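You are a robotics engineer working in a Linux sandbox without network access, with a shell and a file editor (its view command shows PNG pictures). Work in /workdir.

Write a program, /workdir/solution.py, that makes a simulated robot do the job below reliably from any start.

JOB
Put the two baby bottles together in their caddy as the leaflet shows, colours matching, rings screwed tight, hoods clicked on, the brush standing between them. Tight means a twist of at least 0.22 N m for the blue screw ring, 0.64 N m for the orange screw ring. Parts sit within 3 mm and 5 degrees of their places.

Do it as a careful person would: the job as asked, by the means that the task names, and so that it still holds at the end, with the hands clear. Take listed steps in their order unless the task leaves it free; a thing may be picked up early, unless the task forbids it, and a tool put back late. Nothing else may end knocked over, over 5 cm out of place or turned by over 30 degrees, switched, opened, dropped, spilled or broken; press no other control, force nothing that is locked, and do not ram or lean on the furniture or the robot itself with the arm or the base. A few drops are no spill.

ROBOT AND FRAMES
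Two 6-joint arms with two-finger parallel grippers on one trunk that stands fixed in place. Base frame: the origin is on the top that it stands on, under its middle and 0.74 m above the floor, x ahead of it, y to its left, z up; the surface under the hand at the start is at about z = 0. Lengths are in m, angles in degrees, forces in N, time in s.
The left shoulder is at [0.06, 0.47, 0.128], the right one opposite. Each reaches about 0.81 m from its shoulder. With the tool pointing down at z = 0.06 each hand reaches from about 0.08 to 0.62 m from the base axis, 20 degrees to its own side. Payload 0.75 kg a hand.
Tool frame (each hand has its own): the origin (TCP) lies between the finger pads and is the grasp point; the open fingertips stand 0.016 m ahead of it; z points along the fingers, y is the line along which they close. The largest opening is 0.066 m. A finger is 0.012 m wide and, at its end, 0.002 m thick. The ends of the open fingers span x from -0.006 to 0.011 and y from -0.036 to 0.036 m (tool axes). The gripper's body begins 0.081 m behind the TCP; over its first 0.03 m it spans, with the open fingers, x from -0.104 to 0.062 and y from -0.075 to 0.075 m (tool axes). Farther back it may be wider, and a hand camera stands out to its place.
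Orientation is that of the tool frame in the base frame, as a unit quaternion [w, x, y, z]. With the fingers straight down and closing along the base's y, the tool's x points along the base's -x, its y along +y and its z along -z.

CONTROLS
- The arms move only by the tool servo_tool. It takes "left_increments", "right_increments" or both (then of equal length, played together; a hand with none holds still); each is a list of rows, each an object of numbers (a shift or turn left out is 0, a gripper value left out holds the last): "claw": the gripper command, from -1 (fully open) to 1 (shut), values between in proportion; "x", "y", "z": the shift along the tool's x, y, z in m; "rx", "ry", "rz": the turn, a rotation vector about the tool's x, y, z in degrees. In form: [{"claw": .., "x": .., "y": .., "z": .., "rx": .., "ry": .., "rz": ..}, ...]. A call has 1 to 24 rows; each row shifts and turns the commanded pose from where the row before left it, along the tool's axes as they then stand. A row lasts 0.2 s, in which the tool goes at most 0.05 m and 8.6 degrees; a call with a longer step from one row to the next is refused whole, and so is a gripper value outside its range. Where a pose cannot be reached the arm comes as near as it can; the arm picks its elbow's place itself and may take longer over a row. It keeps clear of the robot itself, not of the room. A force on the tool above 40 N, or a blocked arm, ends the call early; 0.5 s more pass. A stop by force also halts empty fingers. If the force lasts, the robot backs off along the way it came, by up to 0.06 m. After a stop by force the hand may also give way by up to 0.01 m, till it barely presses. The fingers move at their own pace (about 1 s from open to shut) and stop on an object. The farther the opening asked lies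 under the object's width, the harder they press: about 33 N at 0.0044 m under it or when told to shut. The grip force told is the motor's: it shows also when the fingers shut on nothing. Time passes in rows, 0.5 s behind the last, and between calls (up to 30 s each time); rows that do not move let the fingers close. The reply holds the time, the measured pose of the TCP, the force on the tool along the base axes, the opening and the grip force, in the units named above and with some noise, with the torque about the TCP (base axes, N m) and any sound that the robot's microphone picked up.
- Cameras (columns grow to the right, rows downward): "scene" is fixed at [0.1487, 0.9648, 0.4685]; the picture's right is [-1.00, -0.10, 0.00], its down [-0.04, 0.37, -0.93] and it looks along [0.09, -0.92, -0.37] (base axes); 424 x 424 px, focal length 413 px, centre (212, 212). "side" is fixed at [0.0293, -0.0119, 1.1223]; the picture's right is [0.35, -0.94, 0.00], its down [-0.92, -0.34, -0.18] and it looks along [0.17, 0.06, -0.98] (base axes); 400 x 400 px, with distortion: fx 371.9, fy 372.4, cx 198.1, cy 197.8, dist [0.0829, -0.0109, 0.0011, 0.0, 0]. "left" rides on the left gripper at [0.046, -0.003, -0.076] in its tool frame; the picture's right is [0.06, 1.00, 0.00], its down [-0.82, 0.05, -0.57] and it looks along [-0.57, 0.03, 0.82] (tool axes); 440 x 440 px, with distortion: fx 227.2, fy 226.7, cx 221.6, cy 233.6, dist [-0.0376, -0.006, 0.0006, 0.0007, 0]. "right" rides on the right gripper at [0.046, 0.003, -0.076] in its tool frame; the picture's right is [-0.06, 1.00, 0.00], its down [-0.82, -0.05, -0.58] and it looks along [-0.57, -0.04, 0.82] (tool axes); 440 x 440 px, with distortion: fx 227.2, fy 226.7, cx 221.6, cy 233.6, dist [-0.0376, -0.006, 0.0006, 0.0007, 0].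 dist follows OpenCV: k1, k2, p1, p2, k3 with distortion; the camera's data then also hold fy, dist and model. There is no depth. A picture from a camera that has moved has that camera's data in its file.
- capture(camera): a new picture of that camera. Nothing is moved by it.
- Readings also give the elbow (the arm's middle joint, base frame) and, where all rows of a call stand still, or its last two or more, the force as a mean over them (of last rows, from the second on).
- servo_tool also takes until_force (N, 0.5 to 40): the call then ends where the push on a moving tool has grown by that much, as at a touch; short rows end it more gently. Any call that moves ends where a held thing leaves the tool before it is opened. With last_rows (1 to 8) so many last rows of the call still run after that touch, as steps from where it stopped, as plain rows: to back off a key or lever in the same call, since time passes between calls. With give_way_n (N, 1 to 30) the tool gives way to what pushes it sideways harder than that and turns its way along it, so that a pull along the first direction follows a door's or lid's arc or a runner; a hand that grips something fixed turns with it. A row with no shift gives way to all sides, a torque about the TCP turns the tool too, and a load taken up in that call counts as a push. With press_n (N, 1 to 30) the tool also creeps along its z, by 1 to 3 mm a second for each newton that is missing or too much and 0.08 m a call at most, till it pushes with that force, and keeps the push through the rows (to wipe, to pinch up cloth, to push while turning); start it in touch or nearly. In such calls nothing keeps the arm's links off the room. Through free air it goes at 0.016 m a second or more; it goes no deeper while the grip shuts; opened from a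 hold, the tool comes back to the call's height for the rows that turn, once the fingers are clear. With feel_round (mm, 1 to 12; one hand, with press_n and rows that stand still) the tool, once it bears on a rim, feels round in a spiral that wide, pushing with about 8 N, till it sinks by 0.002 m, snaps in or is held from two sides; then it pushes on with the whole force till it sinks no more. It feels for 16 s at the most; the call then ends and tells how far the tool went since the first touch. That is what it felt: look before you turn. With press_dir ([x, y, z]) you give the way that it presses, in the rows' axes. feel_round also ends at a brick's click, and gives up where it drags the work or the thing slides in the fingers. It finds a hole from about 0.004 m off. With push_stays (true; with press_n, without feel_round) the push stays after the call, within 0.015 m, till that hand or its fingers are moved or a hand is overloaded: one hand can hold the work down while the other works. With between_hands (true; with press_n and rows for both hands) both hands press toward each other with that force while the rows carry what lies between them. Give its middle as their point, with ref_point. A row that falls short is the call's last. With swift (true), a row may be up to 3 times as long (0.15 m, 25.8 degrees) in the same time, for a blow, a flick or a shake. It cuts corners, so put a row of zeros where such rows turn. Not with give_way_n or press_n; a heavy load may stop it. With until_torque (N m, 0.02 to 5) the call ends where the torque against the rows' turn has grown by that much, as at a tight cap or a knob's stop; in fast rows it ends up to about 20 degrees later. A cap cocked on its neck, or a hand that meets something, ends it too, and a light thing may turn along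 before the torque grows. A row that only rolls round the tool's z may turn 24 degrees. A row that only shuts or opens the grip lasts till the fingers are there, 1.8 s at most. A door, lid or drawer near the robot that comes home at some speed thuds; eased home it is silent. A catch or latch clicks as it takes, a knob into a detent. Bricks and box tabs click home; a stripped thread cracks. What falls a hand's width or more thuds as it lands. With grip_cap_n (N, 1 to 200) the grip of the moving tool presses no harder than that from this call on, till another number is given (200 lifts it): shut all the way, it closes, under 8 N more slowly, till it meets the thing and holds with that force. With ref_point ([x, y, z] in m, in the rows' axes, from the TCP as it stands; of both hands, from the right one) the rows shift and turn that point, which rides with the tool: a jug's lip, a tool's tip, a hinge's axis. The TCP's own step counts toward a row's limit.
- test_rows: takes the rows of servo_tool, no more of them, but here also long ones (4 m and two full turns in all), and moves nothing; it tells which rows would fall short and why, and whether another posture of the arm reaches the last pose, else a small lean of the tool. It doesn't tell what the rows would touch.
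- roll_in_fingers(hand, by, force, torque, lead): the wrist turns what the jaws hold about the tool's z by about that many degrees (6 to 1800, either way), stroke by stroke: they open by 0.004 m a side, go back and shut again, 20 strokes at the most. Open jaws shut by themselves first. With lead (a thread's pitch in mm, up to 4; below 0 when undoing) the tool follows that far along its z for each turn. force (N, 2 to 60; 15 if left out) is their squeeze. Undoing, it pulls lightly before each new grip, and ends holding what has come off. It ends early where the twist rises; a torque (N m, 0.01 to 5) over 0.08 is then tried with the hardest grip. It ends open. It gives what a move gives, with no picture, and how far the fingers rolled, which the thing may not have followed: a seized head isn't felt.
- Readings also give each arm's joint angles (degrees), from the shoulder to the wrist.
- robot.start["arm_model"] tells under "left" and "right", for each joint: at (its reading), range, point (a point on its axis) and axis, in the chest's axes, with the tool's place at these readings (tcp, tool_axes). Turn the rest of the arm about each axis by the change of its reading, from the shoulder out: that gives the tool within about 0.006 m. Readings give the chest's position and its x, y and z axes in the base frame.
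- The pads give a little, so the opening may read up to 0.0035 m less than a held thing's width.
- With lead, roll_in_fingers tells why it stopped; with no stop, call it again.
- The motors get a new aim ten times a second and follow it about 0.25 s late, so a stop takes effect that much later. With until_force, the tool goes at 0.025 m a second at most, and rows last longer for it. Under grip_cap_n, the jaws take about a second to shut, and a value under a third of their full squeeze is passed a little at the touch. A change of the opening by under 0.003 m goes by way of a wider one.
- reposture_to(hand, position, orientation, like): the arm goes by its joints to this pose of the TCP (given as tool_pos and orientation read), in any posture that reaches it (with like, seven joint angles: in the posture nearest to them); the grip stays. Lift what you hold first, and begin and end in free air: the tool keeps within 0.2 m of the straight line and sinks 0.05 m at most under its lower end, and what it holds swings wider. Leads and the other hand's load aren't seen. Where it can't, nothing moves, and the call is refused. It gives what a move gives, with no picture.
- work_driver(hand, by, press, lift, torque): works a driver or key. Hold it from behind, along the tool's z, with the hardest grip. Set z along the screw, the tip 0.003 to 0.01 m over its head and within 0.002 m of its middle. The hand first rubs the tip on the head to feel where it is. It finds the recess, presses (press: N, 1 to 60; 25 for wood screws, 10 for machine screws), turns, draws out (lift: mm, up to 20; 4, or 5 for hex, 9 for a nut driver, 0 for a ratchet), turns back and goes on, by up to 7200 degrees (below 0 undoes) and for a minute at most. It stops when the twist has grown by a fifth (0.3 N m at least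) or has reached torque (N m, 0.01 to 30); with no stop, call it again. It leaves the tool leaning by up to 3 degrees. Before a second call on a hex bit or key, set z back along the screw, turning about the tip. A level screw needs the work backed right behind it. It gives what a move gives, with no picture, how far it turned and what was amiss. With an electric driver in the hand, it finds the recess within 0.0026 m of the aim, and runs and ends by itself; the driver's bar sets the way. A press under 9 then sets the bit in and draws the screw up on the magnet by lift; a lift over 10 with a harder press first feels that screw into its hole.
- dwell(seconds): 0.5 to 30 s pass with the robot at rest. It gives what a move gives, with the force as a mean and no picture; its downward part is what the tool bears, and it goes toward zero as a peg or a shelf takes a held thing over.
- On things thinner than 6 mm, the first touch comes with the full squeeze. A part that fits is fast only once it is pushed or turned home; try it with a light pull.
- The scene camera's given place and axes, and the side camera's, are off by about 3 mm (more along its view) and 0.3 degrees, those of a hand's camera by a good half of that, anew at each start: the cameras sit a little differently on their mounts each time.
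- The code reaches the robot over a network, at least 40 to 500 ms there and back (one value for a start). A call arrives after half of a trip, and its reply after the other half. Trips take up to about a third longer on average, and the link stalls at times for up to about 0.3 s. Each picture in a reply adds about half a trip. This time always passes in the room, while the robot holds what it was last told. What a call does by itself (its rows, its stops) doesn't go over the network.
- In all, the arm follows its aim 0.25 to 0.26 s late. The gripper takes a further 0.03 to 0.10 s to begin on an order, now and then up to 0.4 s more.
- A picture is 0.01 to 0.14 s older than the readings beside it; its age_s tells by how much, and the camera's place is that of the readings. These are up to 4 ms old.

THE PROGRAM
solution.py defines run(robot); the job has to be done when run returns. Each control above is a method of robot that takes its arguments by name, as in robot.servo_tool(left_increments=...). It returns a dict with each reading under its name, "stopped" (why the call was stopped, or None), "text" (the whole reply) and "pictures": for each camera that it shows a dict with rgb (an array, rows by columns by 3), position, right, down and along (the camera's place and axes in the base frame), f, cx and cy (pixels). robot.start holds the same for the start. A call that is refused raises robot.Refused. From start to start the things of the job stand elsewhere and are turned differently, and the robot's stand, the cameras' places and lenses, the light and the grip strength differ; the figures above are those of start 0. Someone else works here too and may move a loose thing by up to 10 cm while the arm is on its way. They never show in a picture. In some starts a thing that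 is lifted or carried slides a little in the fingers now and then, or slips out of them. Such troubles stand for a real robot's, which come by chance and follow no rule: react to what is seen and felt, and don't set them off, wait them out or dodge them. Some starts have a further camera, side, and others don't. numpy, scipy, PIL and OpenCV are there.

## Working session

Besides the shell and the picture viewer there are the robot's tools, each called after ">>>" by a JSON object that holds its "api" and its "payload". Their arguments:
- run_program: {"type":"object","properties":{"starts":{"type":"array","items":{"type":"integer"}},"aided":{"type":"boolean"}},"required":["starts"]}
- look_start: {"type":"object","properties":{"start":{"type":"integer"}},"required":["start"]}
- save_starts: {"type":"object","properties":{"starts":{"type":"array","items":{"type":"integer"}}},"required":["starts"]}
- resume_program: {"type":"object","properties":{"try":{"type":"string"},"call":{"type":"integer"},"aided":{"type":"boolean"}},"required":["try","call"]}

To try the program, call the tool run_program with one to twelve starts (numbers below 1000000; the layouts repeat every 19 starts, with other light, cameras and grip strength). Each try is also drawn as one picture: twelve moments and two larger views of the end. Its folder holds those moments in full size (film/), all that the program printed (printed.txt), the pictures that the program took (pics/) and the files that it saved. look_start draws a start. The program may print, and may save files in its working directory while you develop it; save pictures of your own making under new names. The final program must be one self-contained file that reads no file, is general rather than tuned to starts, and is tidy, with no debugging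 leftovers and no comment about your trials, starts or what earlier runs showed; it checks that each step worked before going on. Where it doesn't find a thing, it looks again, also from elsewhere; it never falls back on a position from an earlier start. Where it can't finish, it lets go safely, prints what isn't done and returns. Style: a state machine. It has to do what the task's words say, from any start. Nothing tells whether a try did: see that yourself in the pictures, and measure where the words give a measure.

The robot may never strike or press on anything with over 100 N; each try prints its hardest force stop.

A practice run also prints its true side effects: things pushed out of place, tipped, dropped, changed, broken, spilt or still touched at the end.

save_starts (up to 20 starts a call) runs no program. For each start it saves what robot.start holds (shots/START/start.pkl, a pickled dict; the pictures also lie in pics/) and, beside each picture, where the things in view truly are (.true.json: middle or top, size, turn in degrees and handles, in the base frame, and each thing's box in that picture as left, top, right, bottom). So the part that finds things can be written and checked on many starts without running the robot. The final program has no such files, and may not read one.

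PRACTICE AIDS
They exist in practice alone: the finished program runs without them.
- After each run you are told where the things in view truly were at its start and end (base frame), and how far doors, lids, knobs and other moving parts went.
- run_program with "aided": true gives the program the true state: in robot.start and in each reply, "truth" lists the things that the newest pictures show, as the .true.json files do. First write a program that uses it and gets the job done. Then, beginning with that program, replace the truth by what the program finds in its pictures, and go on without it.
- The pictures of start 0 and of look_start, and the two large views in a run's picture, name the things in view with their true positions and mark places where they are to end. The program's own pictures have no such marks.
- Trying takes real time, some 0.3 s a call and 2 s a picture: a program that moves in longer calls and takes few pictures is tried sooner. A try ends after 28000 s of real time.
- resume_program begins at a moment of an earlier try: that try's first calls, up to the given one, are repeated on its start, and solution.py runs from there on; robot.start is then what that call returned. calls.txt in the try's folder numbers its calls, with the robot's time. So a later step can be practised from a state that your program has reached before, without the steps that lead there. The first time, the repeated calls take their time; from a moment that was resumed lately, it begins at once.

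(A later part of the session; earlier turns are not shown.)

```bash
cd /workdir; cat src/j_crew.py
```

```text
# ------------------------------------------------------------------------------- moves and looks

EMPTY = 0.003
SURVEY = np.array([[3, -35, 132, -48, 71, 62], [-5, -14, 110, -40, 107, 127], [-10, 0, 86, -2, 103, 80],
                   [-63, 32, 29, 11, 114, 92], [-92, -52, 121, 24, 116, 19], [-95, 4, 84, 25, 94, 7],
                   [-80, 20, 50, -1, 102, -130], [-67, -40, 108, -6, 92, -89]]) * DEG
SURVEY_CHANGES = np.array([[0, 0, 0, 0, 0, 0], [8, -3, 0, 0, -8, 25], [-6, -3, 0, 8, 3, -25]]) * DEG
# Until the things are found, the arms keep out of all the room that they might take up.
SHAPES["unseen"] = Block(560, [(-600, 0), (600, 0), (600, 165), (-600, 165)])
UNSEEN = [Thing("unseen", foot=TABLE_MIDDLE),
          *(Thing("leaflet", foot=np.array([0.47, y, 0.0]), axes=about_z(-90 * DEG)) for y in (-0.2, 0.2))]


class Crew:
    """The two arms at work in the scene: travelling, looking, closing in on a part and backing off."""

    def __init__(self, robot):
        self.link = Link(robot)
        self.arms, self.scene = self.link.arms, Scene()
        self.grey = {side: np.zeros(2) for side in SIDES}
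        self.engaged = {}

    def look(self, arm):
        picture = self.link.call("capture", camera=arm.side)["pictures"][arm.side]
        view = View(picture, arm.side, arm.joints_read(), arm.gap, arm.errors)
        view.grey = self.grey[arm.side]
        return view

    def go(self, arm, goal, carried=None, grip=None, unseen=()):
        """Takes an arm, and what it carries, along a free way to a posture."""
        other, hand = self.arms[OTHER[arm.side]], hand_balls(arm.gap)
        if other.side not in self.engaged and not self.is_parked(other) and not np.array_equal(goal, mirrored(arm.side, PARK)):
            self.park(other, unseen)
        if carried:
            hand = np.vstack([hand, placed(carried.shape.balls, grip.held.foot, grip.held.axes)])
        things = self.scene.things(carried) + list(unseen)
        way = Space(arm.chain, hand, things, arm_balls(other.chain, other.q, hand_balls(other.gap))).route(arm.q, goal)
        if way is None:
            raise Trouble(f"the {arm.side} arm finds no free way")
        arm.travel(way)

    def is_parked(self, arm):
        return np.abs(arm.q - mirrored(arm.side, PARK)).max() < 5 * DEG

    def park(self, arm, unseen=()):
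        if not self.is_parked(arm):
            self.go(arm, mirrored(arm.side, PARK), unseen=unseen)

    def tour(self, arm, round_number):
        """Pictures of the whole table from above; each round looks from slightly different places."""
        arm.set_gap(FULL_GAP)
        views = []
        for q in SURVEY + SURVEY_CHANGES[round_number % len(SURVEY_CHANGES)]:
            self.go(arm, mirrored(arm.side, q), unseen=UNSEEN if self.scene.leaflet is None else ())
            views.append(self.look(arm))
        self.grey[arm.side][:] = np.median(np.vstack([view.table_chroma() for view in views]), 0)
        return views

    def views_from(self, arm, postures):
        arm.set_gap(FULL_GAP)
        views = []
        for q in postures:
            self.go(arm, q)
            views.append(self.look(arm))
        return views

    def arrive(self, station):
        """Brings an arm to the outer end of a station's way."""
        arm = self.arms[station.side]
        arm.set_gap(station.grip.opening)
        self.go(arm, station.path[-1])
        return arm

    def close_in(self, station, pose):
        """Moves the open hand along the station's way until its fingers are around the part."""
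        arm = self.arms[station.side]
        self.engaged[arm.side] = station
        p, R = station.grip.tool_near(pose, arm.chain.pose(station.path[0])[1])
        near = station.way(p, R)[1]
        arm.settle(np.r_[near[:2], arm.pose[0][2]], R, across=0.004, along=0.02, point=PAD, tries=2)
        arm.slide(near, R)
        arm.settle(near, R, across=0.0018, along=0.005, point=PAD)
        if arm.grope(p, R):
            raise Trouble(f"the {arm.side} hand touched something beside the {pose}")
        arm.settle(p, R, across=0.0012, along=0.0013, point=PAD)

    def back_off(self, arm):
        """Lets go and leaves along the way that the hand came."""
        station = self.engaged.pop(arm.side, None)
        if station:
            arm.relax()
            if arm.gap > EMPTY:
                arm.set_gap(max(station.grip.opening, arm.gap_asked or 0))
            p, R = arm.pose
            for point in station.way(p, R)[1:] if station.way is from_behind else [p + HOVER * UP]:
                arm.reach_for(point, R)
```

```bash
cd /workdir; cat src/k_job.py
```

```text
# ------------------------------------------------------------------------------ the state machine

MOST_TROUBLES = 30
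MOST_FETCHES = 12
MOST_SEARCHES = 5
# For each part: from how far above its seat it is guided, and how high it may stay when it is home.
PLACING = {"bottle": (0.030, 0.007), "tube": (0.013, 0.0035), "teat": (0.011, 0.003), "ring": (0.026, 0.006),
           "hood": (0.016, 0.004), "brush": (0.030, 0.007)}
TWIST_NEEDED = {"blue": 0.22, "orange": 0.64}
TWIST_MARGIN = 0.13
TIGHT_RING_HEIGHT = 0.116
THREAD_SWEEP = 590 * DEG


def pressing(force, twist=0.0):
    """The load of a tool that presses down and twists clockwise."""
    return np.array([0, 0, -force, 0, 0, -twist], float)


class Job:
    """Each state is a method that does one thing, checks it and returns the next state."""

    def __init__(self, robot):
        self.crew = Crew(robot)
        self.arms, self.scene = self.crew.arms, self.crew.scene
        self.planner = Planner(self.arms, self.scene)
        self.fastened, self.fetches = set(), collections.Counter()
        self.troubles = self.rounds = self.searches = 0
        self.slot = self.part = self.origin = self.target = self.station = self.carried = None
        self.to_seat, self.patience = False, 0

    @property
    def arm(self):
        return self.arms[self.station.side]

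    def run(self):
        state = self.survey
        while state and self.troubles < MOST_TROUBLES + 6:
            try:
                state = state()
            except Trouble as trouble:
                print(f"{state.__name__}: {trouble}")
                self.troubles += 1
                if state not in (self.survey, self.search, self.choose, self.recover, self.finish):
                    self.planner.failed.append(self.station)
                state = self.recover
        left = [" ".join(filter(None, slot[::-1])) for slot in self.open_slots()]
        print("Not done: " + ", ".join(left) if left else "The job is done.")

    def open_slots(self):
        return [slot for slot in SLOTS if slot not in self.scene.seated or (slot[0] in ("ring", "hood") and slot not in self.fastened)]

    def close_views(self, part):
        return self.crew.views_from(self.arm, self.planner.viewpoints(part, self.station.side))

    # Finding the things.

    def survey(self):
        """Looks the table over with both arms, calibrates them on the caddy and finds everything."""
        self.rounds += 1
        views = [view for arm in self.arms.values() for view in self.crew.tour(arm, self.rounds - 1)]
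        calibration = Calibration(views)
        if not calibration.solve():
            raise Trouble("the caddy was not seen well enough")
        for side, arm in self.arms.items():
            arm.calibrate(calibration.errors[side])
        self.scene.caddy = calibration.caddy
        if not self.scene.take_stock(views):
            raise Trouble("not everything was found")
        return self.choose

    def search(self):
        """Looks for the parts in doubt, first with the arm that worked last."""
        self.rounds += 1
        views = []
        for side in (self.station.side, OTHER[self.station.side]) if self.station else SIDES:
            views += self.crew.tour(self.arms[side], self.rounds - 1)
            self.scene.track_caddy(views)
            if self.scene.take_stock(views):
                return self.choose
        raise Trouble("not found: " + (", ".join(map(str, self.scene.doubted)) or "the caddy, the stand or the leaflet"))

    def choose(self):
        """Takes up the first step of the leaflet that is not done."""
        self.searches = 0 if self.scene.known else self.searches + 1
        if self.troubles >= MOST_TROUBLES or self.searches > MOST_SEARCHES:
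            return self.finish
        if not self.scene.known:
            return self.search if self.scene.caddy else self.survey
        if not self.open_slots():
            return self.finish
        self.slot = self.open_slots()[0]
        self.fetches[self.slot] += 1
        if self.fetches[self.slot] > MOST_FETCHES:
            return self.finish
        if self.slot in self.scene.seated:
            self.part = self.scene.seated[self.slot]
            return self.run_down if self.part.kind == "ring" else self.click
        part = self.scene.part_for(self.slot)
        seat = self.scene.seat(self.slot, part)
        self.part, self.station, self.target = self.planner.next_move(part, seat)
        if not self.station:
            self.scene.doubt(self.part)
            raise Trouble(f"no arm can bring the {self.part} to its place")
        self.to_seat = self.target is seat
        return self.approach

    # Moving a part.

    def approach(self):
        """Brings the open hand over the part and makes sure that the part is still there."""
        part, expected = self.part, self.part.middle
        arm = self.crew.arrive(self.station)
        p, R = arm.pose
        if R[2, 2] > -0.8:
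            arm.slide(p - 0.5 * HOVER * UP)
        if not self.scene.confirm(part, [self.crew.look(arm)]):
            if not self.scene.confirm(part, self.close_views(part)):
                self.scene.doubt(part)
                raise Trouble(f"the {part} is not where it was")
            self.crew.arrive(self.station)
        return self.grasp if norm(part.middle - expected) < 0.006 else self.choose

    def grasp(self):
        arm, part, grip = self.arm, self.part, self.station.grip
        self.crew.close_in(self.station, part)
        expected = part.middle
        self.scene.confirm(part, [self.crew.look(arm)])
        if norm(part.middle - expected) > 0.005:
            raise Trouble(f"the {part} is not between the fingers")
        arm.settle(*grip.tool_near(part, arm.pose[1]), across=0.0015, along=0.0015, point=PAD, tries=2)
        arm.set_gap(0)
        if abs(arm.gap - grip.width + 0.001) > 0.004:
            self.scene.doubt(part)
            raise Trouble(f"the fingers did not close on the {part}")
        grip.take(part, *arm.pose)
        grip.centre()
        self.carried, self.origin, self.patience = part, part.at(part.foot), 2
        self.crew.link.sounds.clear()
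        return self.carry

    def carry(self):
        """Lifts the part and takes it over its target, or over a free spot if this grip cannot get there."""
        arm, part, grip = self.arm, self.part, self.station.grip
        if self.crew.engaged.pop(arm.side, None):
            p, R = arm.pose
            arm.reach_for(p + HOVER * UP, R)
        for target in [self.target, self.origin] + self.planner.rests(part):
            station = self.planner.nearest(self.planner.reachable(arm.side, grip, target, part, least_room=0.0))
            if station:
                self.station, self.target, self.to_seat = station, target, self.to_seat and target is self.target
                self.crew.go(arm, station.path[-1], part, grip)
                return self.put_down
        raise Trouble(f"there is no place to put the {part}")

    def tool_at_target(self):
        """Looks at the part in the hand and at the caddy; returns where the tool has to go."""
        arm, part, grip = self.arm, self.part, self.station.grip
        view = self.crew.look(arm)
        if arm.gap < EMPTY:
            raise Trouble(f"the {part} is no longer in the hand")
        pose, support = held_fit(grip.part_at(*view.tool), view, self.scene.solids(part))
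        if support > GONE:
            grip.take(pose, *view.tool)
        part.move_to(grip.part_at(*view.tool))
        if self.to_seat:
            self.scene.track_caddy([view])
            expected, self.target = self.target, self.scene.seat(self.slot, part)
            if self.scene.caddy_lost:
                self.target, self.to_seat = self.origin, False
            if norm(self.target.foot - expected.foot) > 0.01:
                raise Trouble("the caddy is not where it was")
        return grip.tool_near(self.target, arm.chain.pose(self.station.path[0])[1])

    def put_down(self):
        """Lines the part up just above its place and lowers it till it bears; tries anew if it catches."""
        arm, part, grip = self.arm, self.part, self.station.grip
        entry, slack = PLACING[part.kind] if self.to_seat else (0.012, 0.008)
        p, R = self.tool_at_target()
        self.crew.engaged[arm.side] = self.station
        arm.settle(p + HOVER * UP, R, across=0.005, along=0.01, point=grip.held.foot, tries=2)
        for attempt in range(4):
            arm.slide(p + entry * UP, R)
            arm.settle(p + entry * UP, R, across=0.002, along=0.004, point=grip.held.foot, tries=2)
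            p, R = self.tool_at_target()
            arm.settle(p + entry * UP, R, across=0.0006, along=0.004, point=grip.held.foot, tries=5)
            bottom = np.r_[arm.pose[0][:2], p[2] - 0.004 * self.to_seat]
            arm.slide(bottom, step=0.005, until_force=GUARD)
            part.move_to(grip.part_at(*arm.pose))
            if arm.pose[0][2] < p[2] + slack + 0.0007 * attempt:
                self.carried = None
                part.move_to(self.target)
                self.crew.back_off(arm)
                return self.check_seat if self.to_seat else self.check_rest
            arm.slide(p + (entry + 0.012) * UP, R)
        raise Trouble(f"the {part} does not go down to its place")

    def check_rest(self):
        if not self.scene.confirm(self.part, self.close_views(self.part)):
            self.scene.doubt(self.part)
            raise Trouble(f"the {self.part} did not stay where it was put")
        return self.choose

    def check_seat(self):
        """A part that does not sit right stays a loose one, to be fetched and placed again."""
        part = self.part
        part.move_to(self.scene.seat(self.slot, part))
        views = self.close_views(part)
        self.scene.track_caddy(views)
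        sits = self.scene.in_seat(self.slot, part, views)
        if sits is None:
            self.scene.doubt(part)
        if not sits:
            raise Trouble(f"the {part} does not sit in its place")
        return self.choose

    # Fastening.

    def ring_in_place(self):
        return self.part.at(np.r_[self.part.centre_at(NECK_HEIGHT)[:2], TIGHT_RING_HEIGHT], np.eye(3))

    def wind_back(self, arm, stroke):
        """Takes the open hand back around the ring to the start of its stroke."""
        arm.set_gap(FULL_GAP)
        path = [station.path[0] for station in stroke]
        reached = int(np.argmin([travel(arm.q, q) for q in path]))
        arm.follow(path[reached::-1])
        arm.settle(*arm.chain.pose(path[0]), across=0.001, along=0.0015, point=PAD)

    def run_down(self):
        """One hand turns the ring down, pressing so that the well keeps the bottle from turning along."""
        ring = self.ring_in_place()
        stroke = self.planner.running_down(ring)
        self.station = stroke[0]
        arm = self.crew.arrive(self.station)
        self.crew.close_in(self.station, ring)
        for count in range(int(np.ceil(THREAD_SWEEP / SPIN_STEP / (len(stroke) - 1)))):
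            if count:
                self.wind_back(arm, stroke)
            self.grip_ring(arm)
            arm.follow([arm.q], load=pressing(15), rest=1)
            resisted = arm.follow([station.path[0] for station in stroke[1:]], load=pressing(15), until_torque=0.15)
            arm.relax()
            if resisted:
                break
        self.crew.back_off(arm)
        return self.tighten

    def grip_ring(self, arm):
        arm.set_gap(0)
        if abs(arm.gap - GRIP_SITE["ring"][0] + 0.001) > 0.005:
            raise Trouble(f"the fingers did not close on the {self.part}")

    def tighten(self):
        """One hand holds the bottle and feels the twist while the other turns the ring."""
        ring, wanted = self.ring_in_place(), TWIST_NEEDED[self.slot[1]] + TWIST_MARGIN
        bottle = self.scene.seated["bottle", self.slot[1]].at(np.r_[ring.foot[:2], SEAT_HEIGHT["bottle"]], np.eye(3))
        hold, stroke = self.planner.tightening(bottle, ring)
        self.station = hold
        holder = self.crew.arrive(hold)
        self.crew.close_in(hold, bottle)
        holder.set_gap(0)
        if abs(holder.gap - HOLDING_SITE[0] + 0.001) > 0.005:
            raise Trouble(f"the fingers did not close on the {bottle}")
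        self.station = stroke[0]
        turner, sweep = self.crew.arrive(stroke[0]), SPIN_STEP * (len(stroke) - 1)
        self.crew.close_in(stroke[0], ring)
        for count in range(int(THREAD_SWEEP / sweep)):
            if count:
                self.wind_back(turner, stroke)
            self.grip_ring(turner)
            if self.twist_ring(holder, turner, ring, sweep, wanted):
                self.fastened.add(self.slot)
                break
        for arm in (turner, holder):
            self.crew.back_off(arm)
            self.crew.park(arm)
        if self.slot not in self.fastened:
            raise Trouble(f"the {ring} does not become tight")
        self.part.move_to(ring)
        return self.choose

    def twist_ring(self, holder, turner, ring, sweep, wanted):
        """Turns in small steps; returns whether the holding hand came to feel the wanted twist."""
        (p, R), held = turner.pose, holder.q
        angle, twist = 0.0, 0.0
        while angle < sweep and twist < wanted:
            angle += (1.3 if twist > 0.1 else 4) * DEG
            swing = about_z(-angle)
            q = turner.chain.posture(ring.foot + swing @ (p - ring.foot), swing @ R, turner.q[4] < 0)
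            if not within_limits(q, -3 * DEG):
                break
            if twist > 0.1:
                holder.follow([held], load=pressing(0, -twist), rest=0)
            turner.follow([q], load=pressing(4, twist))
            twist = max(-holder.twist, 0.0)
        for share in (0.5, 0.0):
            holder.follow([held], load=pressing(0, -share * twist), rest=0)
            turner.follow([turner.q], load=pressing(0, share * twist), rest=1)
        return twist >= wanted

    def click(self):
        """Presses the hood down with the shut fingers until it is heard to snap on."""
        hood, link = self.part, self.crew.link
        if not link.heard("snap"):
            self.station = self.planner.nearest(self.planner.upright_stations(hood, (0.0, hood.shape.height + 0.003)))
            arm = self.crew.arrive(self.station)
            self.crew.close_in(self.station, hood)
            p, R = arm.pose
            touching = arm.chain.straight(arm.q, p - 0.004 * UP, R)
            for force in (4, 10, 18, 26):
                if touching and not link.heard("snap"):
                    arm.follow(touching, step=0.006, load=pressing(force))
            self.crew.back_off(arm)
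        if not link.heard("snap"):
            del self.scene.seated[self.slot]
            raise Trouble(f"the {hood} did not click")
        self.fastened.add(self.slot)
        return self.choose

    # Ending.

    def finish(self):
        for arm in self.arms.values():
            self.crew.park(arm)

    def recover(self):
        """Goes on with a part that is still in the hand, or puts it back; otherwise frees the hands and starts the step anew."""
        if self.carried and self.arm.gap > EMPTY:
            self.patience -= 1
            if self.patience < 0 or self.troubles >= MOST_TROUBLES:
                self.target, self.to_seat = self.origin, False
            return self.carry if self.patience > -3 else self.let_go
        lost, self.carried = self.carried, None
        over_seat = lost and self.to_seat and norm((self.station.grip.part_at(*self.arm.pose).middle - self.target.middle)[:2]) < 0.02
        for side in reversed(list(self.crew.engaged)):
            self.crew.back_off(self.arms[side])
        if over_seat:
            return self.check_seat
        if lost:
            self.scene.doubt(lost)
            lost.foot = None
        return self.choose

    def let_go(self):
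        """Lowers a part that cannot be placed till it bears on something, and releases it there."""
        arm, part = self.arm, self.carried
        self.carried, self.crew.engaged[arm.side] = None, self.station
        self.scene.doubt(part)
        pose = self.station.grip.part_at(*arm.pose)
        arm.grope(arm.pose[0] - UP * (pose.foot[2] - pose.shape.lowest(pose.axis)))
        part.move_to(self.station.grip.part_at(*arm.pose))
        self.crew.back_off(arm)
        return self.choose


def run(robot):
    Job(robot).run()
```

```bash
cd /workdir; cat src/i_grip.py; cat dev/t43.py dev/t44.py
```

```text
# --------------------------------------------------------------------------------------- grips

PAD = np.array([0.002, 0.0, 0.010])
IN_VIEW = np.array([-0.04, 0.0, 0.06])
SPIN_STEP = 15 * DEG
TILTS = np.array([0, *(sign * tilt for tilt in (10, 20, 30, 45, 60, 75, 90, 105, 120, 135, 150, 165) for sign in (1, -1)), 180]) * DEG
UPRIGHT_TILTS = np.array([0, 10, 20, 30, 40, 50]) * DEG
PARK = np.array([0, -25, 95, 0, 100, 0]) * DEG
HOVER = 0.075
PITCH_COST = 80 * DEG
AWKWARD = 6.0
LEAST_ROOM = 0.14
# Where a part is gripped: its width there, and how near its foot the fingers may come.
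GRIP_SITE = {"bottle": (0.0432, 0.103), "tube": (0.042, 0.0635), "teat": (0.0336, 0.0055), "ring": (0.0554, 0.004),
             "hood": (0.056, 0.008), "brush": (0.0152, 0.098)}
TURNING_SITES = {"bottle": [(0.0542, 0.015), (0.0542, 0.06)], "tube": [(0.0076, 0.008), (0.0076, 0.035)],
                 "brush": [(0.0152, 0.005), (0.0152, 0.05), (0.018, 0.128)]}
HOLDING_SITE = (0.0542, 0.057)

Station = collections.namedtuple("Station", "cost side grip way path")


class Grip:
    """How a hand holds a part: the part's pose in the tool frame, and its width between the fingers."""

    def __init__(self, part, width, lowest, tilt, pad=PAD, play=0.014):
        axes = facing(0, tilt).T
        height = lowest + max(0.016 - pad[2], 0) * max(np.cos(tilt), 0) + 0.008 * abs(np.sin(tilt))
        self.held, self.width, self.tilt = part.at(pad - height * axes[:, 2], axes), width, tilt
        self.opening = min(width + play, FULL_GAP) if width else 0.0

    def suits_hand(self):
        balls = hand_balls(self.width)
        gaps = Solids([self.held]).distance(balls[:, :3]) - balls[:, 3]
        return gaps[:-2 * len(FINGER_BALLS)].min() > 0.004 and gaps.min() > -0.003

    def tool_near(self, pose, R):
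        """The tool's pose, with axes as near to R as may be, when the part has this pose."""
        R = aligning(R @ self.held.axis, pose.axis) @ R
        p = pose.foot - R @ self.held.foot
        fingers = placed(hand_balls(self.opening)[-2 * len(FINGER_BALLS):], p, R)
        return p + UP * np.clip(0.003 - np.min(fingers[:, 2] - fingers[:, 3]), 0, 0.004), R

    def tools_around(self, pose):
        """The tool's poses all around the part, clockwise."""
        leaning = norm(pose.axis[:2]) > 0.2
        axes = about_z(np.arctan2(pose.axis[1], pose.axis[0]) * leaning) @ about_y(angle_between(pose.axis, UP))
        return [self.tool_near(pose, axes @ about_z(-spin) @ self.held.axes.T) for spin in np.arange(0, 2 * np.pi, SPIN_STEP)]

    def part_at(self, p, R):
        return self.held.at(p + R @ self.held.foot, R @ self.held.axes)

    def take(self, pose, p, R):
        """Notes where the part lies in the hand."""
        self.held = pose.at(R.T @ (pose.foot - p), R.T @ pose.axes)

    def centre(self):
        """Closing fingers bring the part midway between them."""
        axis = self.held.axis
        self.held = self.held.at(self.held.foot * [1, 0, 1], aligning(axis, unit(axis * [1, 0, 1])) @ self.held.axes)


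def strain(path):
    """A cost for postures near the end of a joint's range, of the arm's reach or of the wrist's bend."""
    if not all(within_limits(q, 2 * DEG) and outreach(q) > 0.1 for q in path) or np.abs(path - path[0]).max() > 50 * DEG:
        return np.inf
    spare = np.minimum(path - JOINT_LOW, JOINT_HIGH - path)
    spare[:, 4] = np.minimum(spare[:, 4], np.abs(path[:, 4]) - STRAIGHT_WRIST)
    return np.square(np.maximum(1 - spare / (np.array([20, 15, 30, 25, 15, 25]) * DEG), 0)).sum(1).max() + 0.2 * (path[0, 4] < 0)


def from_above(p, R):
    return [p, p + 0.4 * HOVER * UP, p + HOVER * UP]


def from_behind(p, R):
    back = p - 0.055 * R[:, 2]
    return [p, back, back + HOVER * UP]


def in_the_air(p, R):
    return [p]


def cheapest(stations):
    return min(filter(None, stations), key=lambda station: station.cost, default=None)


def longest_run(stations):
    """The longest row of neighbouring stations that an arm can pass through in one go."""
    runs = [[]]
    for station in stations * 2:
        if not station or (runs[-1] and np.abs(station.path[0] - runs[-1][-1].path[0]).max() > 40 * DEG):
            runs.append([])
        runs[-1] += [station] if station else []
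    return max(runs, key=len)


class Planner:
    """Chooses arms, grips and postures, away from the stations at which a step has failed."""

    def __init__(self, arms, scene):
        self.arms, self.scene, self.failed = arms, scene, []

    def stations(self, side, grip, pose, things, way=from_above, other=None, least_room=LEAST_ROOM):
        """The ways in which an arm can get at a part in this pose; None stands for each that fails."""
        chain, hand = self.arms[side].chain, hand_balls(grip.opening)
        other = mirrored(OTHER[side], PARK) if other is None else other
        space = Space(chain, hand, things, arm_balls(self.arms[OTHER[side]].chain, other, hand_balls(FULL_GAP)))
        margins = np.full(LINKS + len(hand), 0.03)
        margins[FINGERS] = 0.014

        def station(p, R):
            height = (hand[:, :3] @ R[2] + p[2] - hand[:, 3]) / margins[LINKS:]
            palm_height = height[:-2 * len(FINGER_BALLS)]
            if height.min() < max(least_room, 0) or palm_height.min() < max(least_room, 0) + 0.15:
                return None
            path = [chain.posture(point, R) for point in way(p, R)]
            if any(q is None for q in path):
                return None
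            path = min(np.array(path), np.array([flipped(q) for q in path]), key=strain)
            if strain(path) == np.inf:
                return None
            room = np.r_[space.gaps(path).min(0) / margins, palm_height]
            if room.min() < least_room:
                return None
            cost = np.sum(np.maximum(1 - room, 0) ** 3) + strain(path) + angle_between(R[:, 2], -UP) / PITCH_COST
            cost += sum(np.exp(-(travel(path[0], bad.path[0]) / 0.12) ** 2) for bad in self.failed if bad.side == side)
            return Station(cost, side, grip, way, path)
        return [station(p, R) for p, R in grip.tools_around(pose)]

    def reachable(self, side, grip, pose, part, way=from_above, least_room=LEAST_ROOM):
        """The stations at which an arm gets at a part in this pose."""
        things = self.scene.things() if way is in_the_air else self.scene.around(pose, part)
        return list(filter(None, self.stations(side, grip, pose, things, way, least_room=least_room)))

    def nearest(self, stations, start=None):
        """The best of some stations, with the cost of getting there added; or None."""
        return cheapest(s._replace(cost=s.cost + 0.4 * travel(self.arms[s.side].q if start is None else start, s.path[-1])) for s in stations)

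    def transfer(self, holds, source, target, reachable):
        """The best station to pick a part up at, with a hold that can also put it down; with the whole cost."""
        best = None
        for side, grip in holds:
            least = sum(abs(angle_between(pose.axis, UP) - abs(grip.tilt)) for pose in (source, target)) / PITCH_COST
            pick = (not best or least < best.cost) and self.nearest(reachable(side, grip, source))
            place = pick and self.nearest(reachable(side, grip, target), pick.path[-1])
            best = cheapest([best, place and pick._replace(cost=pick.cost + place.cost)])
        return best

    def rests(self, part):
        """Poses for a part on free spots of the table, the handiest first."""
        spots = TABLE_SPOTS[(TABLE_SPOTS[:, 0] > 0.1) & (np.abs(TABLE_SPOTS[:, 1]) < 0.38)]
        room = np.minimum(self.scene.solids(part).distance(spots + 0.015 * UP), 0.1)
        chosen = []
        for i in np.argsort(0.15 * norm(spots - TABLE_MIDDLE) - room):
            if room[i] > part.shape.height / 2 + 0.015 and len(chosen) < 5 and all(norm(spots[i] - spot) > 0.1 for spot in chosen):
                chosen.append(spots[i])
        ends = [end for end in (UP, -UP) if part.kind != "brush" and (part.axis[2] < -0.9 if end[2] < 0 else part.kind != "tube")]
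        return [resting(part, spot, axis) for spot in chosen for axis in ends + rest_axes(part, True)[1::2]]

    def next_move(self, part, seat):
        """What to pick up, at which station, and where to take it; a part that is hemmed in has its neighbours moved first."""
        gaps = {other: gap_between(other, Solids([part])) for other in self.scene.loose if other is not part and other.kind != "brush"}
        neighbours = [(other, rest) for other in sorted(gaps, key=gaps.get) if gaps[other] < 0.04 for rest in self.rests(other)[:1]]
        for cramped in (False, True):
            for moved, target in [(part, seat)] + neighbours:
                station, target = self.fetching(moved, target, cramped)
                if station:
                    return moved, station, target
        return part, None, None

    def fetching(self, part, target, cramped):
        """Where to pick a part up and where to take it: to its target, or else to a free spot for a better grip."""
        def holds_at(site):
            grips = [Grip(part, *site, tilt, play=0.007 if cramped else 0.014) for tilt in TILTS]
            return [(side, grip) for grip in grips if grip.suits_hand() for side in SIDES]
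        reachable = functools.cache(lambda side, grip, pose: self.reachable(side, grip, pose, part, least_room=-0.1 if cramped else LEAST_ROOM))
        holds = holds_at(GRIP_SITE[part.kind])
        direct = self.transfer(holds, part, target, reachable)
        if direct and direct.cost < AWKWARD:
            return direct, target
        others = [hold for site in TURNING_SITES.get(part.kind, []) for hold in holds_at(site)]
        firsts, seconds = ([hold for hold in some if reachable(*hold, pose)] for some, pose in ((holds + others, part), (holds, target)))
        options = [(direct.cost, direct, target)] if direct else []
        for rest in self.rests(part):
            first = self.transfer(firsts, part, rest, reachable)
            second = first and self.transfer(seconds, rest, target, reachable)
            options += [(first.cost + (second.cost if second else 3 * AWKWARD), first, rest)] if first else []
            if sum(cost < 3 * AWKWARD for cost, *_ in options) > 8:
                break
        return min(options, key=lambda option: option[0], default=(0, None, None))[1:]

    def upright_stations(self, part, site, pad=PAD, way=from_above, sides=SIDES):
        """All stations at a standing part, for the least tilts that have any."""
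        found = []
        for tilt in UPRIGHT_TILTS:
            if not found or tilt / PITCH_COST < cheapest(found).cost:
                grip = Grip(part, *site, tilt, pad)
                found += [station for side in sides for station in self.reachable(side, grip, part, part, way)]
        if not found:
            raise Trouble(f"no arm can get at the {part}")
        return found

    def viewpoints(self, part, side):
        """Postures from which an arm sees a part from near by, and from two directions if it can."""
        top = part.middle + UP * min(part.shape.height * abs(part.axis[2]) / 2, 0.04)
        found = self.upright_stations(part.at(top, np.eye(3)), (FULL_GAP, 0.0), IN_VIEW, in_the_air, [side])
        first = self.nearest(found).path[0]
        ahead = self.arms[side].chain.pose(first)[1][:, 0]
        others = [s for s in found if angle_between(self.arms[side].chain.pose(s.path[0])[1][:, 0], ahead) > 70 * DEG]
        return [first, self.nearest(others, first).path[0]] if others else [first]

    def stroke(self, ring, side, wanted, other=None):
        """The best row of stations along which an arm can turn a ring, with its cost."""
        best = np.inf, []
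        for tilt in UPRIGHT_TILTS:
            grip = Grip(ring, *GRIP_SITE["ring"], tilt, PAD * [0, 0, 1])
            run = longest_run(self.stations(side, grip, ring, self.scene.around(ring, ring), other=other))
            count = min(len(run), int(wanted / SPIN_STEP) + 1)
            for part in (run[i:i + count] for i in range(len(run) - count + 1) if count > 1):
                cost = np.mean([station.cost for station in part]) + wanted / SPIN_STEP / (count - 1) / 2
                best = min(best, (cost, part), key=lambda option: option[0])
        return best

    def running_down(self, ring):
        _, stroke = min((self.stroke(ring, side, 300 * DEG) for side in SIDES), key=lambda option: option[0])
        if not stroke:
            raise Trouble(f"no arm can turn the {ring}")
        return stroke

    def tightening(self, bottle, ring):
        """A station for one arm to hold the bottle from the side, and a stroke for the other."""
        grip, options = Grip(bottle, *HOLDING_SITE, 90 * DEG, np.array([0, 0, 0.004])), []
        for side in SIDES:
            for hold in sorted(self.reachable(side, grip, bottle, bottle, from_behind), key=lambda s: s.cost)[:3]:
                cost, stroke = self.stroke(ring, OTHER[side], 45 * DEG, hold.path[0])
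                options += [(hold.cost + cost, hold, stroke)] * bool(stroke)
        if not options:
            raise Trouble(f"the arms cannot hold the {bottle} and turn its ring")
        return min(options, key=lambda option: option[0])[1:]
from nt import *
log,notes=load(sys.argv[1])
pics=[r['pic'] for n,k,r in log if n=='capture']
ims=[cv2.imdecode(pics[int(i)-1]['rgb'],-1) for i in sys.argv[2:]]
while len(ims)%3: ims.append(ims[0]*0)
im=np.vstack([np.hstack(ims[i:i+3]) for i in range(0,len(ims),3)])
cv2.imwrite('/workdir/v/a.png',im[...,::-1])
from nt import *
log,notes=load(sys.argv[1]); side=sys.argv[2]
for i in range(int(sys.argv[3]),int(sys.argv[4])):
    n,k,r=log[i]
    if n=='capture': print(i+1,'capture',[(t['name'][-8:],t['centre'],t['tilt']) for t in r.get('truth',[]) if sys.argv[5] in t['name']]); continue
    rows=k.get(side+'_increments',[])
    print(i+1,n,len(rows),[round(x['claw'],2) for x in rows if 'claw' in x],k.get('until_force',''),np.array(r[side+'_tool_pos'])*1000,np.array(r[side+'_ft_force']),r[side+'_finger_gap'],(r['stopped'] or '')[:20])
```

```bash
cd /workdir/dev; export OMP_NUM_THREADS=1 OPENBLAS_NUM_THREADS=1; cat nt.py | head -70; python3 t44.py 033_start31 left 88 110 tube | cut -c1-220; python3 t43.py 033_start31 28 29 30 31 32 33
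```

```text
from core import *
import pickle,glob,os,sys,time
from mont import mont
np.set_printoptions(suppress=True,linewidth=220,precision=2)
def load(run):
    return pickle.load(open(glob.glob(f'/workdir/runs/{run}*/notes.pkl')[0],'rb'))
def view_of(log,ref):
    i,side,joints,gap,errors,grey=ref; pic=dict(log[i][2]['pic']); pic['rgb']=cv2.imdecode(pic['rgb'],-1)
    v=View(pic,side,joints,gap,errors); v.grey=grey; return v
def thing(t): return Thing(*t)
def others(n,part):
    T=[thing(t) for t in n['things']]; same=[t for t in T if (t.kind,t.colour)==(part.kind,part.colour)]
    if same: T.remove(min(same,key=lambda t:norm(t.middle-part.middle)))
    return Solids(FIXTURES+T)
def draw(v,poses,solids,k=2,box=None):
    im=cv2.resize(v.rgb.astype(np.uint8),None,fx=k,fy=k,interpolation=cv2.INTER_CUBIC)
    for p,c in zip(poses,((255,255,0),(255,0,0),(0,255,0))):
        if p is None: continue
        for x,y in outline_in(v,p,solids,4.0)[1]: cv2.circle(im,(int((x+.5)*k),int((y+.5)*k)),1,c,-1)
    if box:
        c=np.clip((v.project(poses[0].middle)*k).astype(int),box*k,440*k-box*k); im=im[c[1]-box*k:c[1]+box*k,c[0]-box*k:c[0]+box*k]
    return im
def tour_views(log,notes,first,last):
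    idx=[i for i,(n,k,r) in enumerate(log) if n=='capture']; refs={}
    for n in notes:
        for v in n['views']: refs[v[1]]=v
    out=[]
    for w in range(first,last+1):
        i=idx[w-1]; side=log[i][1]['camera']
        class L: state=[r for n,k,r in log[:i+1] if 'left_tool_pos' in r][-1]
        a=Arm(L,side)
        out.append(view_of(log,(i,side,a.joints_read(),a.gap,refs[side][4],refs[side][5])))
    return out
def note_before(log,notes,pic):
    idx=[i for i,(n,k,r) in enumerate(log) if n=='capture']
    return [n for n in notes if n['views'][-1][0]<=idx[pic-1]][-1]
def scene_from(n):
    T=[thing(t) for t in n['things']]; sc=Scene(); sc.caddy,sc.stand,sc.leaflet=T[:3]; sc.doubted=[]
    for p in sc.parts:
        c=[t for t in T if (t.kind,t.colour)==(p.kind,p.colour)]
        if c: p.move_to(c[0]); T.remove(c[0])
        else: sc.doubted.append(p)
    for slot in SLOTS:
        for p in sc.loose:
            try: s=sc.seat(slot,p)
            except KeyError: break
            if p.kind==slot[0] and p.foot is not None and norm(p.foot-s.foot)<.007: sc.seated[slot]=p; break
    return sc
89 capture [('ent tube', [0.309, -0.204, 0.038], 0), ('ent tube', [0.441, 0.052, 0.014], 75)]
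90 servo_tool 0 []  [305.2 465.2 335. ] [ 0.2  0.  -0.2] 0.0655 
91 capture [('ent tube', [0.309, -0.204, 0.038], 0), ('ent tube', [0.441, 0.052, 0.014], 75)]
92 servo_tool 1 [-0.7]  [305.1 465.3 334.8] [-0.6  0.9  0.1] 0.0557 
93 servo_tool 0 []  [305.1 465.2 334.8] [-0.3 -0.5  0.1] 0.0557 
94 servo_tool 14 []  [433.   90.5 106. ] [-2.4  2.1 -0.4] 0.0557 
95 capture [('ent tube', [0.309, -0.204, 0.038], 0), ('ent tube', [0.441, 0.052, 0.014], 75)]
96 servo_tool 3 []  [433.   89.7 101.7] [ 3.5 -1.7  0.2] 0.0557 
97 servo_tool 4 []  [433.7  88.3  66.9] [ 0.5 -1.3  1.9] 0.0557 
98 servo_tool 5 [] 12 [432.6  88.9  36.5] [ 0.4 -0.2  0. ] 0.0557 
99 capture [('ent tube', [0.309, -0.204, 0.038], 0), ('ent tube', [0.441, 0.052, 0.014], 75)]
100 servo_tool 1 [1.0]  [431.1  90.3  32.9] [-2.2  1.6 -0.2] 0.0001 
101 servo_tool 2 []  [431.   90.3  32.9] [-0.2 -0.2 -0.1] 0.0001 
102 servo_tool 6 []  [430.2  89.7 105. ] [ 0.8  0.7 -1.8] 0.0001 
103 servo_tool 1 [-1.0]  [429.6  88.9 106.6] [ 1.3 -0.5 -0.3] 0.0659 
104 servo_tool 14 []  [326.  384.9 263.6] [1.9 0.  0.3] 0.0659 
105 capture [('ent tube', [0.309, -0.204, 0.038], 0), ('ent tube', [0.445, 0.043, 0.014], 75)]
106 servo_tool 13 []  [303.8 352.  270.2] [-2.3  0.1 -1.9] 0.0659 
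107 capture [('ent tube', [0.309, -0.204, 0.038], 0), ('ent tube', [0.445, 0.043, 0.014], 75)]
108 servo_tool 10 []  [414.4 444.6 268. ] [-1.9  0.4 -0.7] 0.0659 
109 capture [('ent tube', [0.309, -0.204, 0.038], 0), ('ent tube', [0.445, 0.043, 0.014], 75)]
110 servo_tool 13 []  [374.8  67.3 328.4] [-3.1  4.4 -3.2] 0.0659 
```

```bash
cd /workdir; cat src/b_arm.py
```

```text
# ---------------------------------------------------------------------------------------- arms

SHOULDER = {"left": np.array([0.06, 0.47, 0.1279]), "right": np.array([0.06, -0.47, 0.1279])}
JOINT_SIGN = {"left": np.array([-1.0, 1, 1, -1, 1, -1]), "right": np.ones(6)}
UPPER_ARM, UPPER_ARM_BEND, FOREARM, HAND = 0.30585, 11.22 * DEG, 0.3, 0.1998
JOINT_LOW = np.array([-170, -100, 18, -168, -101, -168]) * DEG
JOINT_HIGH = np.array([170, 68, 170, 168, 122, 168]) * DEG
STRAIGHT_WRIST = 12 * DEG
FRICTION_BAND = np.array([0.22, 0.55, 0.42, 0.06, 0.06, 0.2]) * DEG
JOINT_STIFFNESS = np.array([43.0, 265, 227, 78, 37, 10.4])
AIM_SCATTER = 0.14 * DEG
USUAL_SAG = np.array([0, -1.1, -0.6, 0, 0, 0]) * DEG
SAG_RANGE = np.array([0.6, 1.4, 1.2, 0.8, 0.8, 0.8]) * DEG
FULL_GAP = 0.066
GUARD = 12
ASKED_STOPS = ("as much as was asked", "the amount asked")


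def within_limits(q, spare=0.0):
    return q is not None and (q > JOINT_LOW + spare).all() and (q < JOINT_HIGH - spare).all() and abs(q[4]) > STRAIGHT_WRIST + spare


def outreach(q):
    """How far the wrist stands out from the arm's upright axis."""
    return UPPER_ARM * np.sin(q[1] + UPPER_ARM_BEND) + FOREARM * np.sin(q[1] + q[2])


def flipped(q):
    """The other posture of the wrist for the same pose of the tool."""
    return np.array([*q[:3], wrap(q[3] + np.pi), -q[4], wrap(q[5] + np.pi)])


class Chain:
    """The kinematics of one arm, whose base may be shifted and tilted a little."""

    def __init__(self, side, base_error=np.zeros(5)):
        self.shoulder, self.base = SHOULDER[side] + base_error[:3], turn([*base_error[3:], 0])

    def links(self, q):
        """Elbow, wrist, TCP, tool axes and the six joint axes."""
        waist = self.base @ about_z(q[0])
        elbow = self.shoulder + waist @ about_y(q[1] + UPPER_ARM_BEND)[:, 2] * UPPER_ARM
        fore = waist @ about_y(q[1] + q[2])
        wrist = elbow + fore[:, 2] * FOREARM
        hand = fore @ about_z(q[3]) @ about_y(q[4])
        axes = np.array([waist[:, 2], waist[:, 1], waist[:, 1], fore[:, 2], hand[:, 1], hand[:, 2]])
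        return elbow, wrist, wrist + hand[:, 2] * HAND, hand @ about_z(q[5]), axes

    def pose(self, q):
        return self.links(q)[2:4]

    def jacobian(self, q):
        elbow, wrist, tcp, _, axes = self.links(q)
        pivots = np.array([self.shoulder, self.shoulder, elbow, wrist, wrist, wrist])
        return np.vstack([cross(axes, tcp - pivots).T, axes.T])

    def posture(self, p, R, bent_back=False):
        """The joint angles that put the tool at p, R, or None."""
        w = (p - R[:, 2] * HAND - self.shoulder) @ self.base
        reach = np.hypot(w[0], w[1])
        c = (reach ** 2 + w[2] ** 2 - UPPER_ARM ** 2 - FOREARM ** 2) / (2 * UPPER_ARM * FOREARM)
        if abs(c) > 1:
            return None
        bend, waist = np.arccos(c), np.arctan2(w[1], w[0])
        lean = np.arctan2(reach, w[2]) - np.arctan2(FOREARM * np.sin(bend), UPPER_ARM + FOREARM * np.cos(bend))
        M = (self.base @ about_z(waist) @ about_y(lean + bend)).T @ R
        q = np.array([waist, lean - UPPER_ARM_BEND, bend + UPPER_ARM_BEND, np.arctan2(M[1, 2], M[0, 2]),
                      np.arccos(np.clip(M[2, 2], -1, 1)), np.arctan2(M[2, 1], -M[2, 0])])
        return flipped(q) if bent_back else q

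    def straight(self, q, p, R, step=0.02, spare=-4 * DEG):
        """Postures along the straight way from q to the pose p, R, or None where it breaks off."""
        p0, R0 = self.pose(q)
        swing = turn_of(R0.T @ R)
        count = max(1, int(np.ceil(max(norm(p - p0) / step, norm(swing) / (6 * DEG)))))
        path = []
        for t in np.arange(1, count + 1) / count:
            following = self.posture(p0 + (p - p0) * t, R0 @ turn(swing * t), q[4] < 0)
            if not within_limits(following, spare) or np.abs(following - q).max() > 30 * DEG:
                return None
            q = following
            path.append(q)
        return path


class Arm:
    """One arm. Postures are true ones: the reading plus the calibrated offset of each joint."""

    def __init__(self, link, side):
        self.link, self.side = link, side
        self.nominal = Chain(side)
        self.calibrate(np.zeros(17))
        self.sag = USUAL_SAG.copy()
        self.aim, self.aim_known, self.gap_asked = self.joints_read(), False, None

    def calibrate(self, errors):
        """Takes the errors of the six joints, of the camera's mount (six) and of the base (five)."""
        self.errors, self.offset, self.chain = errors, errors[:6], Chain(self.side, errors[12:])

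    def reading(self, name):
        return self.link.state[f"{self.side}_{name}"]

    def joints_read(self):
        """The joint readings, refined by the finer reading of the tool's pose."""
        coarse = np.array(self.reading("joint angles"))[[0, 1, 3, 4, 5, 6]] * DEG * JOINT_SIGN[self.side]
        R = Rotation.from_quat(np.roll(self.reading("orientation"), -1)).as_matrix()
        p0, R0 = self.nominal.pose(coarse)
        weight = np.repeat([12.0, 0.7], 3)
        A = np.vstack([self.nominal.jacobian(coarse) * weight[:, None], np.eye(6)])
        b = np.r_[np.r_[self.reading("tool_pos") - p0, turn_of(R @ R0.T)] * weight, np.zeros(6)]
        return coarse + np.linalg.lstsq(A, b, rcond=None)[0]

    @property
    def q(self):
        return self.joints_read() + self.offset

    @property
    def pose(self):
        return self.chain.pose(self.q)

    @property
    def gap(self):
        return self.reading("finger_gap")

    @property
    def force(self):
        return np.array(self.link.state.get(f"{self.side}_mean force", self.reading("ft_force")))

    @property
    def twist(self):
        """The torque on the tool about the vertical."""
        return self.reading("ft_torque")[2]

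    def rows_to(self, aims, step):
        """Rows that take the commanded posture through the aims, none of them too long."""
        rows = []
        for aim in aims:
            start, count = self.aim, 1
            while True:
                poses = [self.nominal.pose(start + (aim - start) * i / count) for i in range(count + 1)]
                part = np.array([np.r_[A.T @ (b - a), turn_of(A.T @ B) / DEG] for (a, A), (b, B) in zip(poses, poses[1:])])
                excess = max(norm(part[:, :3]).max() / step, norm(part[:, 3:]).max() / 8.4)
                if excess <= 1:
                    break
                count = max(count + 1, int(count * excess))
            rows += [dict(zip(("x", "y", "z", "rx", "ry", "rz"), map(float, row))) for row in part]
            self.aim = aim
        return rows

    def send(self, rows, **options):
        """Plays the rows; returns whether a touch or a twist that was asked for ended them."""
        for i in range(0, len(rows), 24):
            reply = self.link.call("servo_tool", **{f"{self.side}_increments": rows[i:i + 24]}, **options)
            stopped = reply["stopped"] or "out of reach" * ("out of reach" in reply["text"])
            if stopped:
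                self.aim, self.aim_known = self.joints_read() + self.sag * ("now the measured" not in stopped), False
                self.gap_asked = None
                if not any(stop in stopped for stop in ASKED_STOPS):
                    raise Trouble(f"{self.side} arm: {stopped.split(';')[0]}")
                return True
        return False

    def follow(self, path, step=0.035, rest=2, load=np.zeros(6), **options):
        """Moves through the postures while the tool exerts a load (force and torque, base axes).

        Each joint is led by its friction band and by what it will give way under the load.
        """
        q, lead, aims = self.q, np.zeros(6), []
        start = q
        for following in path:
            moved = np.abs(following - q) > 0.04 * DEG
            lead, q = np.where(moved, np.sign(following - q), lead), np.where(moved, following, q)
            torque = load @ self.chain.jacobian(following)
            friction = np.where(lead != 0, lead, np.clip(torque, -1, 1)) * FRICTION_BAND
            aims.append(following - self.offset + self.sag + friction + torque / JOINT_STIFFNESS)
        stopped = self.send(self.rows_to(aims, step) + [{}] * rest, **options)
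        if rest >= 2 and not stopped and not load.any():
            surprise = np.clip(path[-1] - self.q, -0.8 * DEG, 0.8 * DEG)
            self.sag += surprise * np.abs(lead) * np.where(np.abs(path[-1] - start) > 3 * DEG, 0.7, 0.35)
            self.sag = np.clip(self.sag, USUAL_SAG - SAG_RANGE, USUAL_SAG + SAG_RANGE)
        return stopped

    def travel(self, corners):
        """Moves briskly through postures; where the wrist turns over, the robot leads it by its joints."""
        if not self.aim_known:
            self.reposture(self.q)
        path, q = [], self.q
        for corner in corners:
            if q[4] * corner[4] < 0:
                shares = np.clip((abs(q[4]) + np.array([-1, 1]) * STRAIGHT_WRIST) / abs(corner[4] - q[4]), 0, 1)
                before, after = q + np.outer(shares, corner - q)
                self.follow(path + [before], step=0.045, rest=1)
                self.reposture(after)
                path, q = [], after
            path += [q + 0.93 * (corner - q)] * (corner is corners[-1]) + [corner]
            q = corner
        self.follow(path, step=0.045)

    def slide(self, p, R=None, step=0.02, **options):
        """Moves the tool along a straight line."""
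        path = self.chain.straight(self.q, p, self.pose[1] if R is None else R, step)
        if path is None:
            raise Trouble(f"the {self.side} arm cannot follow a straight line here")
        return self.follow(path, step=step + 0.015, **options)

    def grope(self, p, R=None, step=0.01):
        """Slides toward a pose; returns whether a touch ends that twice, since friction can feign one."""
        return all(self.slide(p, R, step, until_force=GUARD) for _ in range(2))

    def reach_for(self, p, R):
        """Moves the tool toward a pose along a straight line, as far as the arm can."""
        start = self.pose[0]
        for share in (1, 0.8, 0.6, 0.4, 0.2):
            path = self.chain.straight(self.q, start + share * (p - start), R)
            if path:
                self.follow(path)
                break

    def settle(self, p, R, across, along, point=np.zeros(3), tries=3):
        """Trims the pose until a point of the tool is where it would be with the tool at p, R.

        The big joints move only where the wrist cannot do it, since each move of theirs scatters.
        """
        weight = 1 / np.array([across, across, along, 1.6 * DEG, 1.6 * DEG, 2 * DEG])
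        for _ in range(tries):
            q = self.q
            p0, R0 = self.chain.pose(q)
            error = np.r_[p + R @ point - p0 - R0 @ point, turn_of(R @ R0.T)] * weight
            if max(norm(error[:2]), abs(error[2]), norm(error[3:])) < 1:
                return True
            if norm(p - p0) > 0.012 or norm(turn_of(R @ R0.T)) > 5 * DEG:
                self.slide(p, R)
                continue
            J = self.chain.jacobian(q)
            J[:3] += cross(J[3:].T, R0 @ point).T
            J *= weight[:, None]
            choices = []
            for big in itertools.product((False, True), repeat=3):
                free = np.array(big + (True,) * 3)
                A = np.vstack([J[:, free], np.eye(free.sum()) / (10 * DEG)])
                change = np.zeros(6)
                change[free] = np.linalg.lstsq(A, np.r_[error, np.zeros(free.sum())], rcond=None)[0]
                cost = np.sum((error - J @ change) ** 2) + 0.15 * np.sum((J[:, free] * AIM_SCATTER) ** 2)
                choices.append((cost, change))
            self.follow([q + min(choices, key=lambda c: c[0])[1]])
        return False

    def relax(self):
        """Commands the posture that the arm has, so that it stops pushing."""
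        self.follow([self.q], rest=1)

    def set_gap(self, gap):
        if gap != self.gap_asked:
            self.gap_asked = gap
            self.send([{"claw": float(np.clip(1 - 2 * gap / FULL_GAP, -1, 1))}])

    def reposture(self, q):
        """Goes by the joints to a posture, which also makes the commanded pose known exactly."""
        aim = q - self.offset + self.sag
        p, R = self.nominal.pose(aim)
        self.link.call("reposture_to", hand=self.side, position=p.tolist(),
                       orientation=np.roll(Rotation.from_matrix(R).as_quat(), 1).tolist(),
                       like=np.insert(aim * JOINT_SIGN[self.side] / DEG, 2, 0).tolist())
        self.aim, self.aim_known = aim, True


class Link:
    """The connection to the robot, with its latest readings."""

    def __init__(self, robot):
        self.robot, self.state, self.sounds = robot, robot.start, []
        self.arms = {side: Arm(self, side) for side in SIDES}

    def call(self, name, **arguments):
        try:
            reply = getattr(self.robot, name)(**arguments)
        except self.robot.Refused as refusal:
            raise Trouble(f"the robot refused {name}: {refusal}") from refusal
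        if "left_tool_pos" in reply:
            self.state = reply
        self.sounds += [line for line in reply["text"].splitlines() if line.startswith("heard")]
        return reply

    def heard(self, sound):
        return any(sound in line for line in self.sounds)
```

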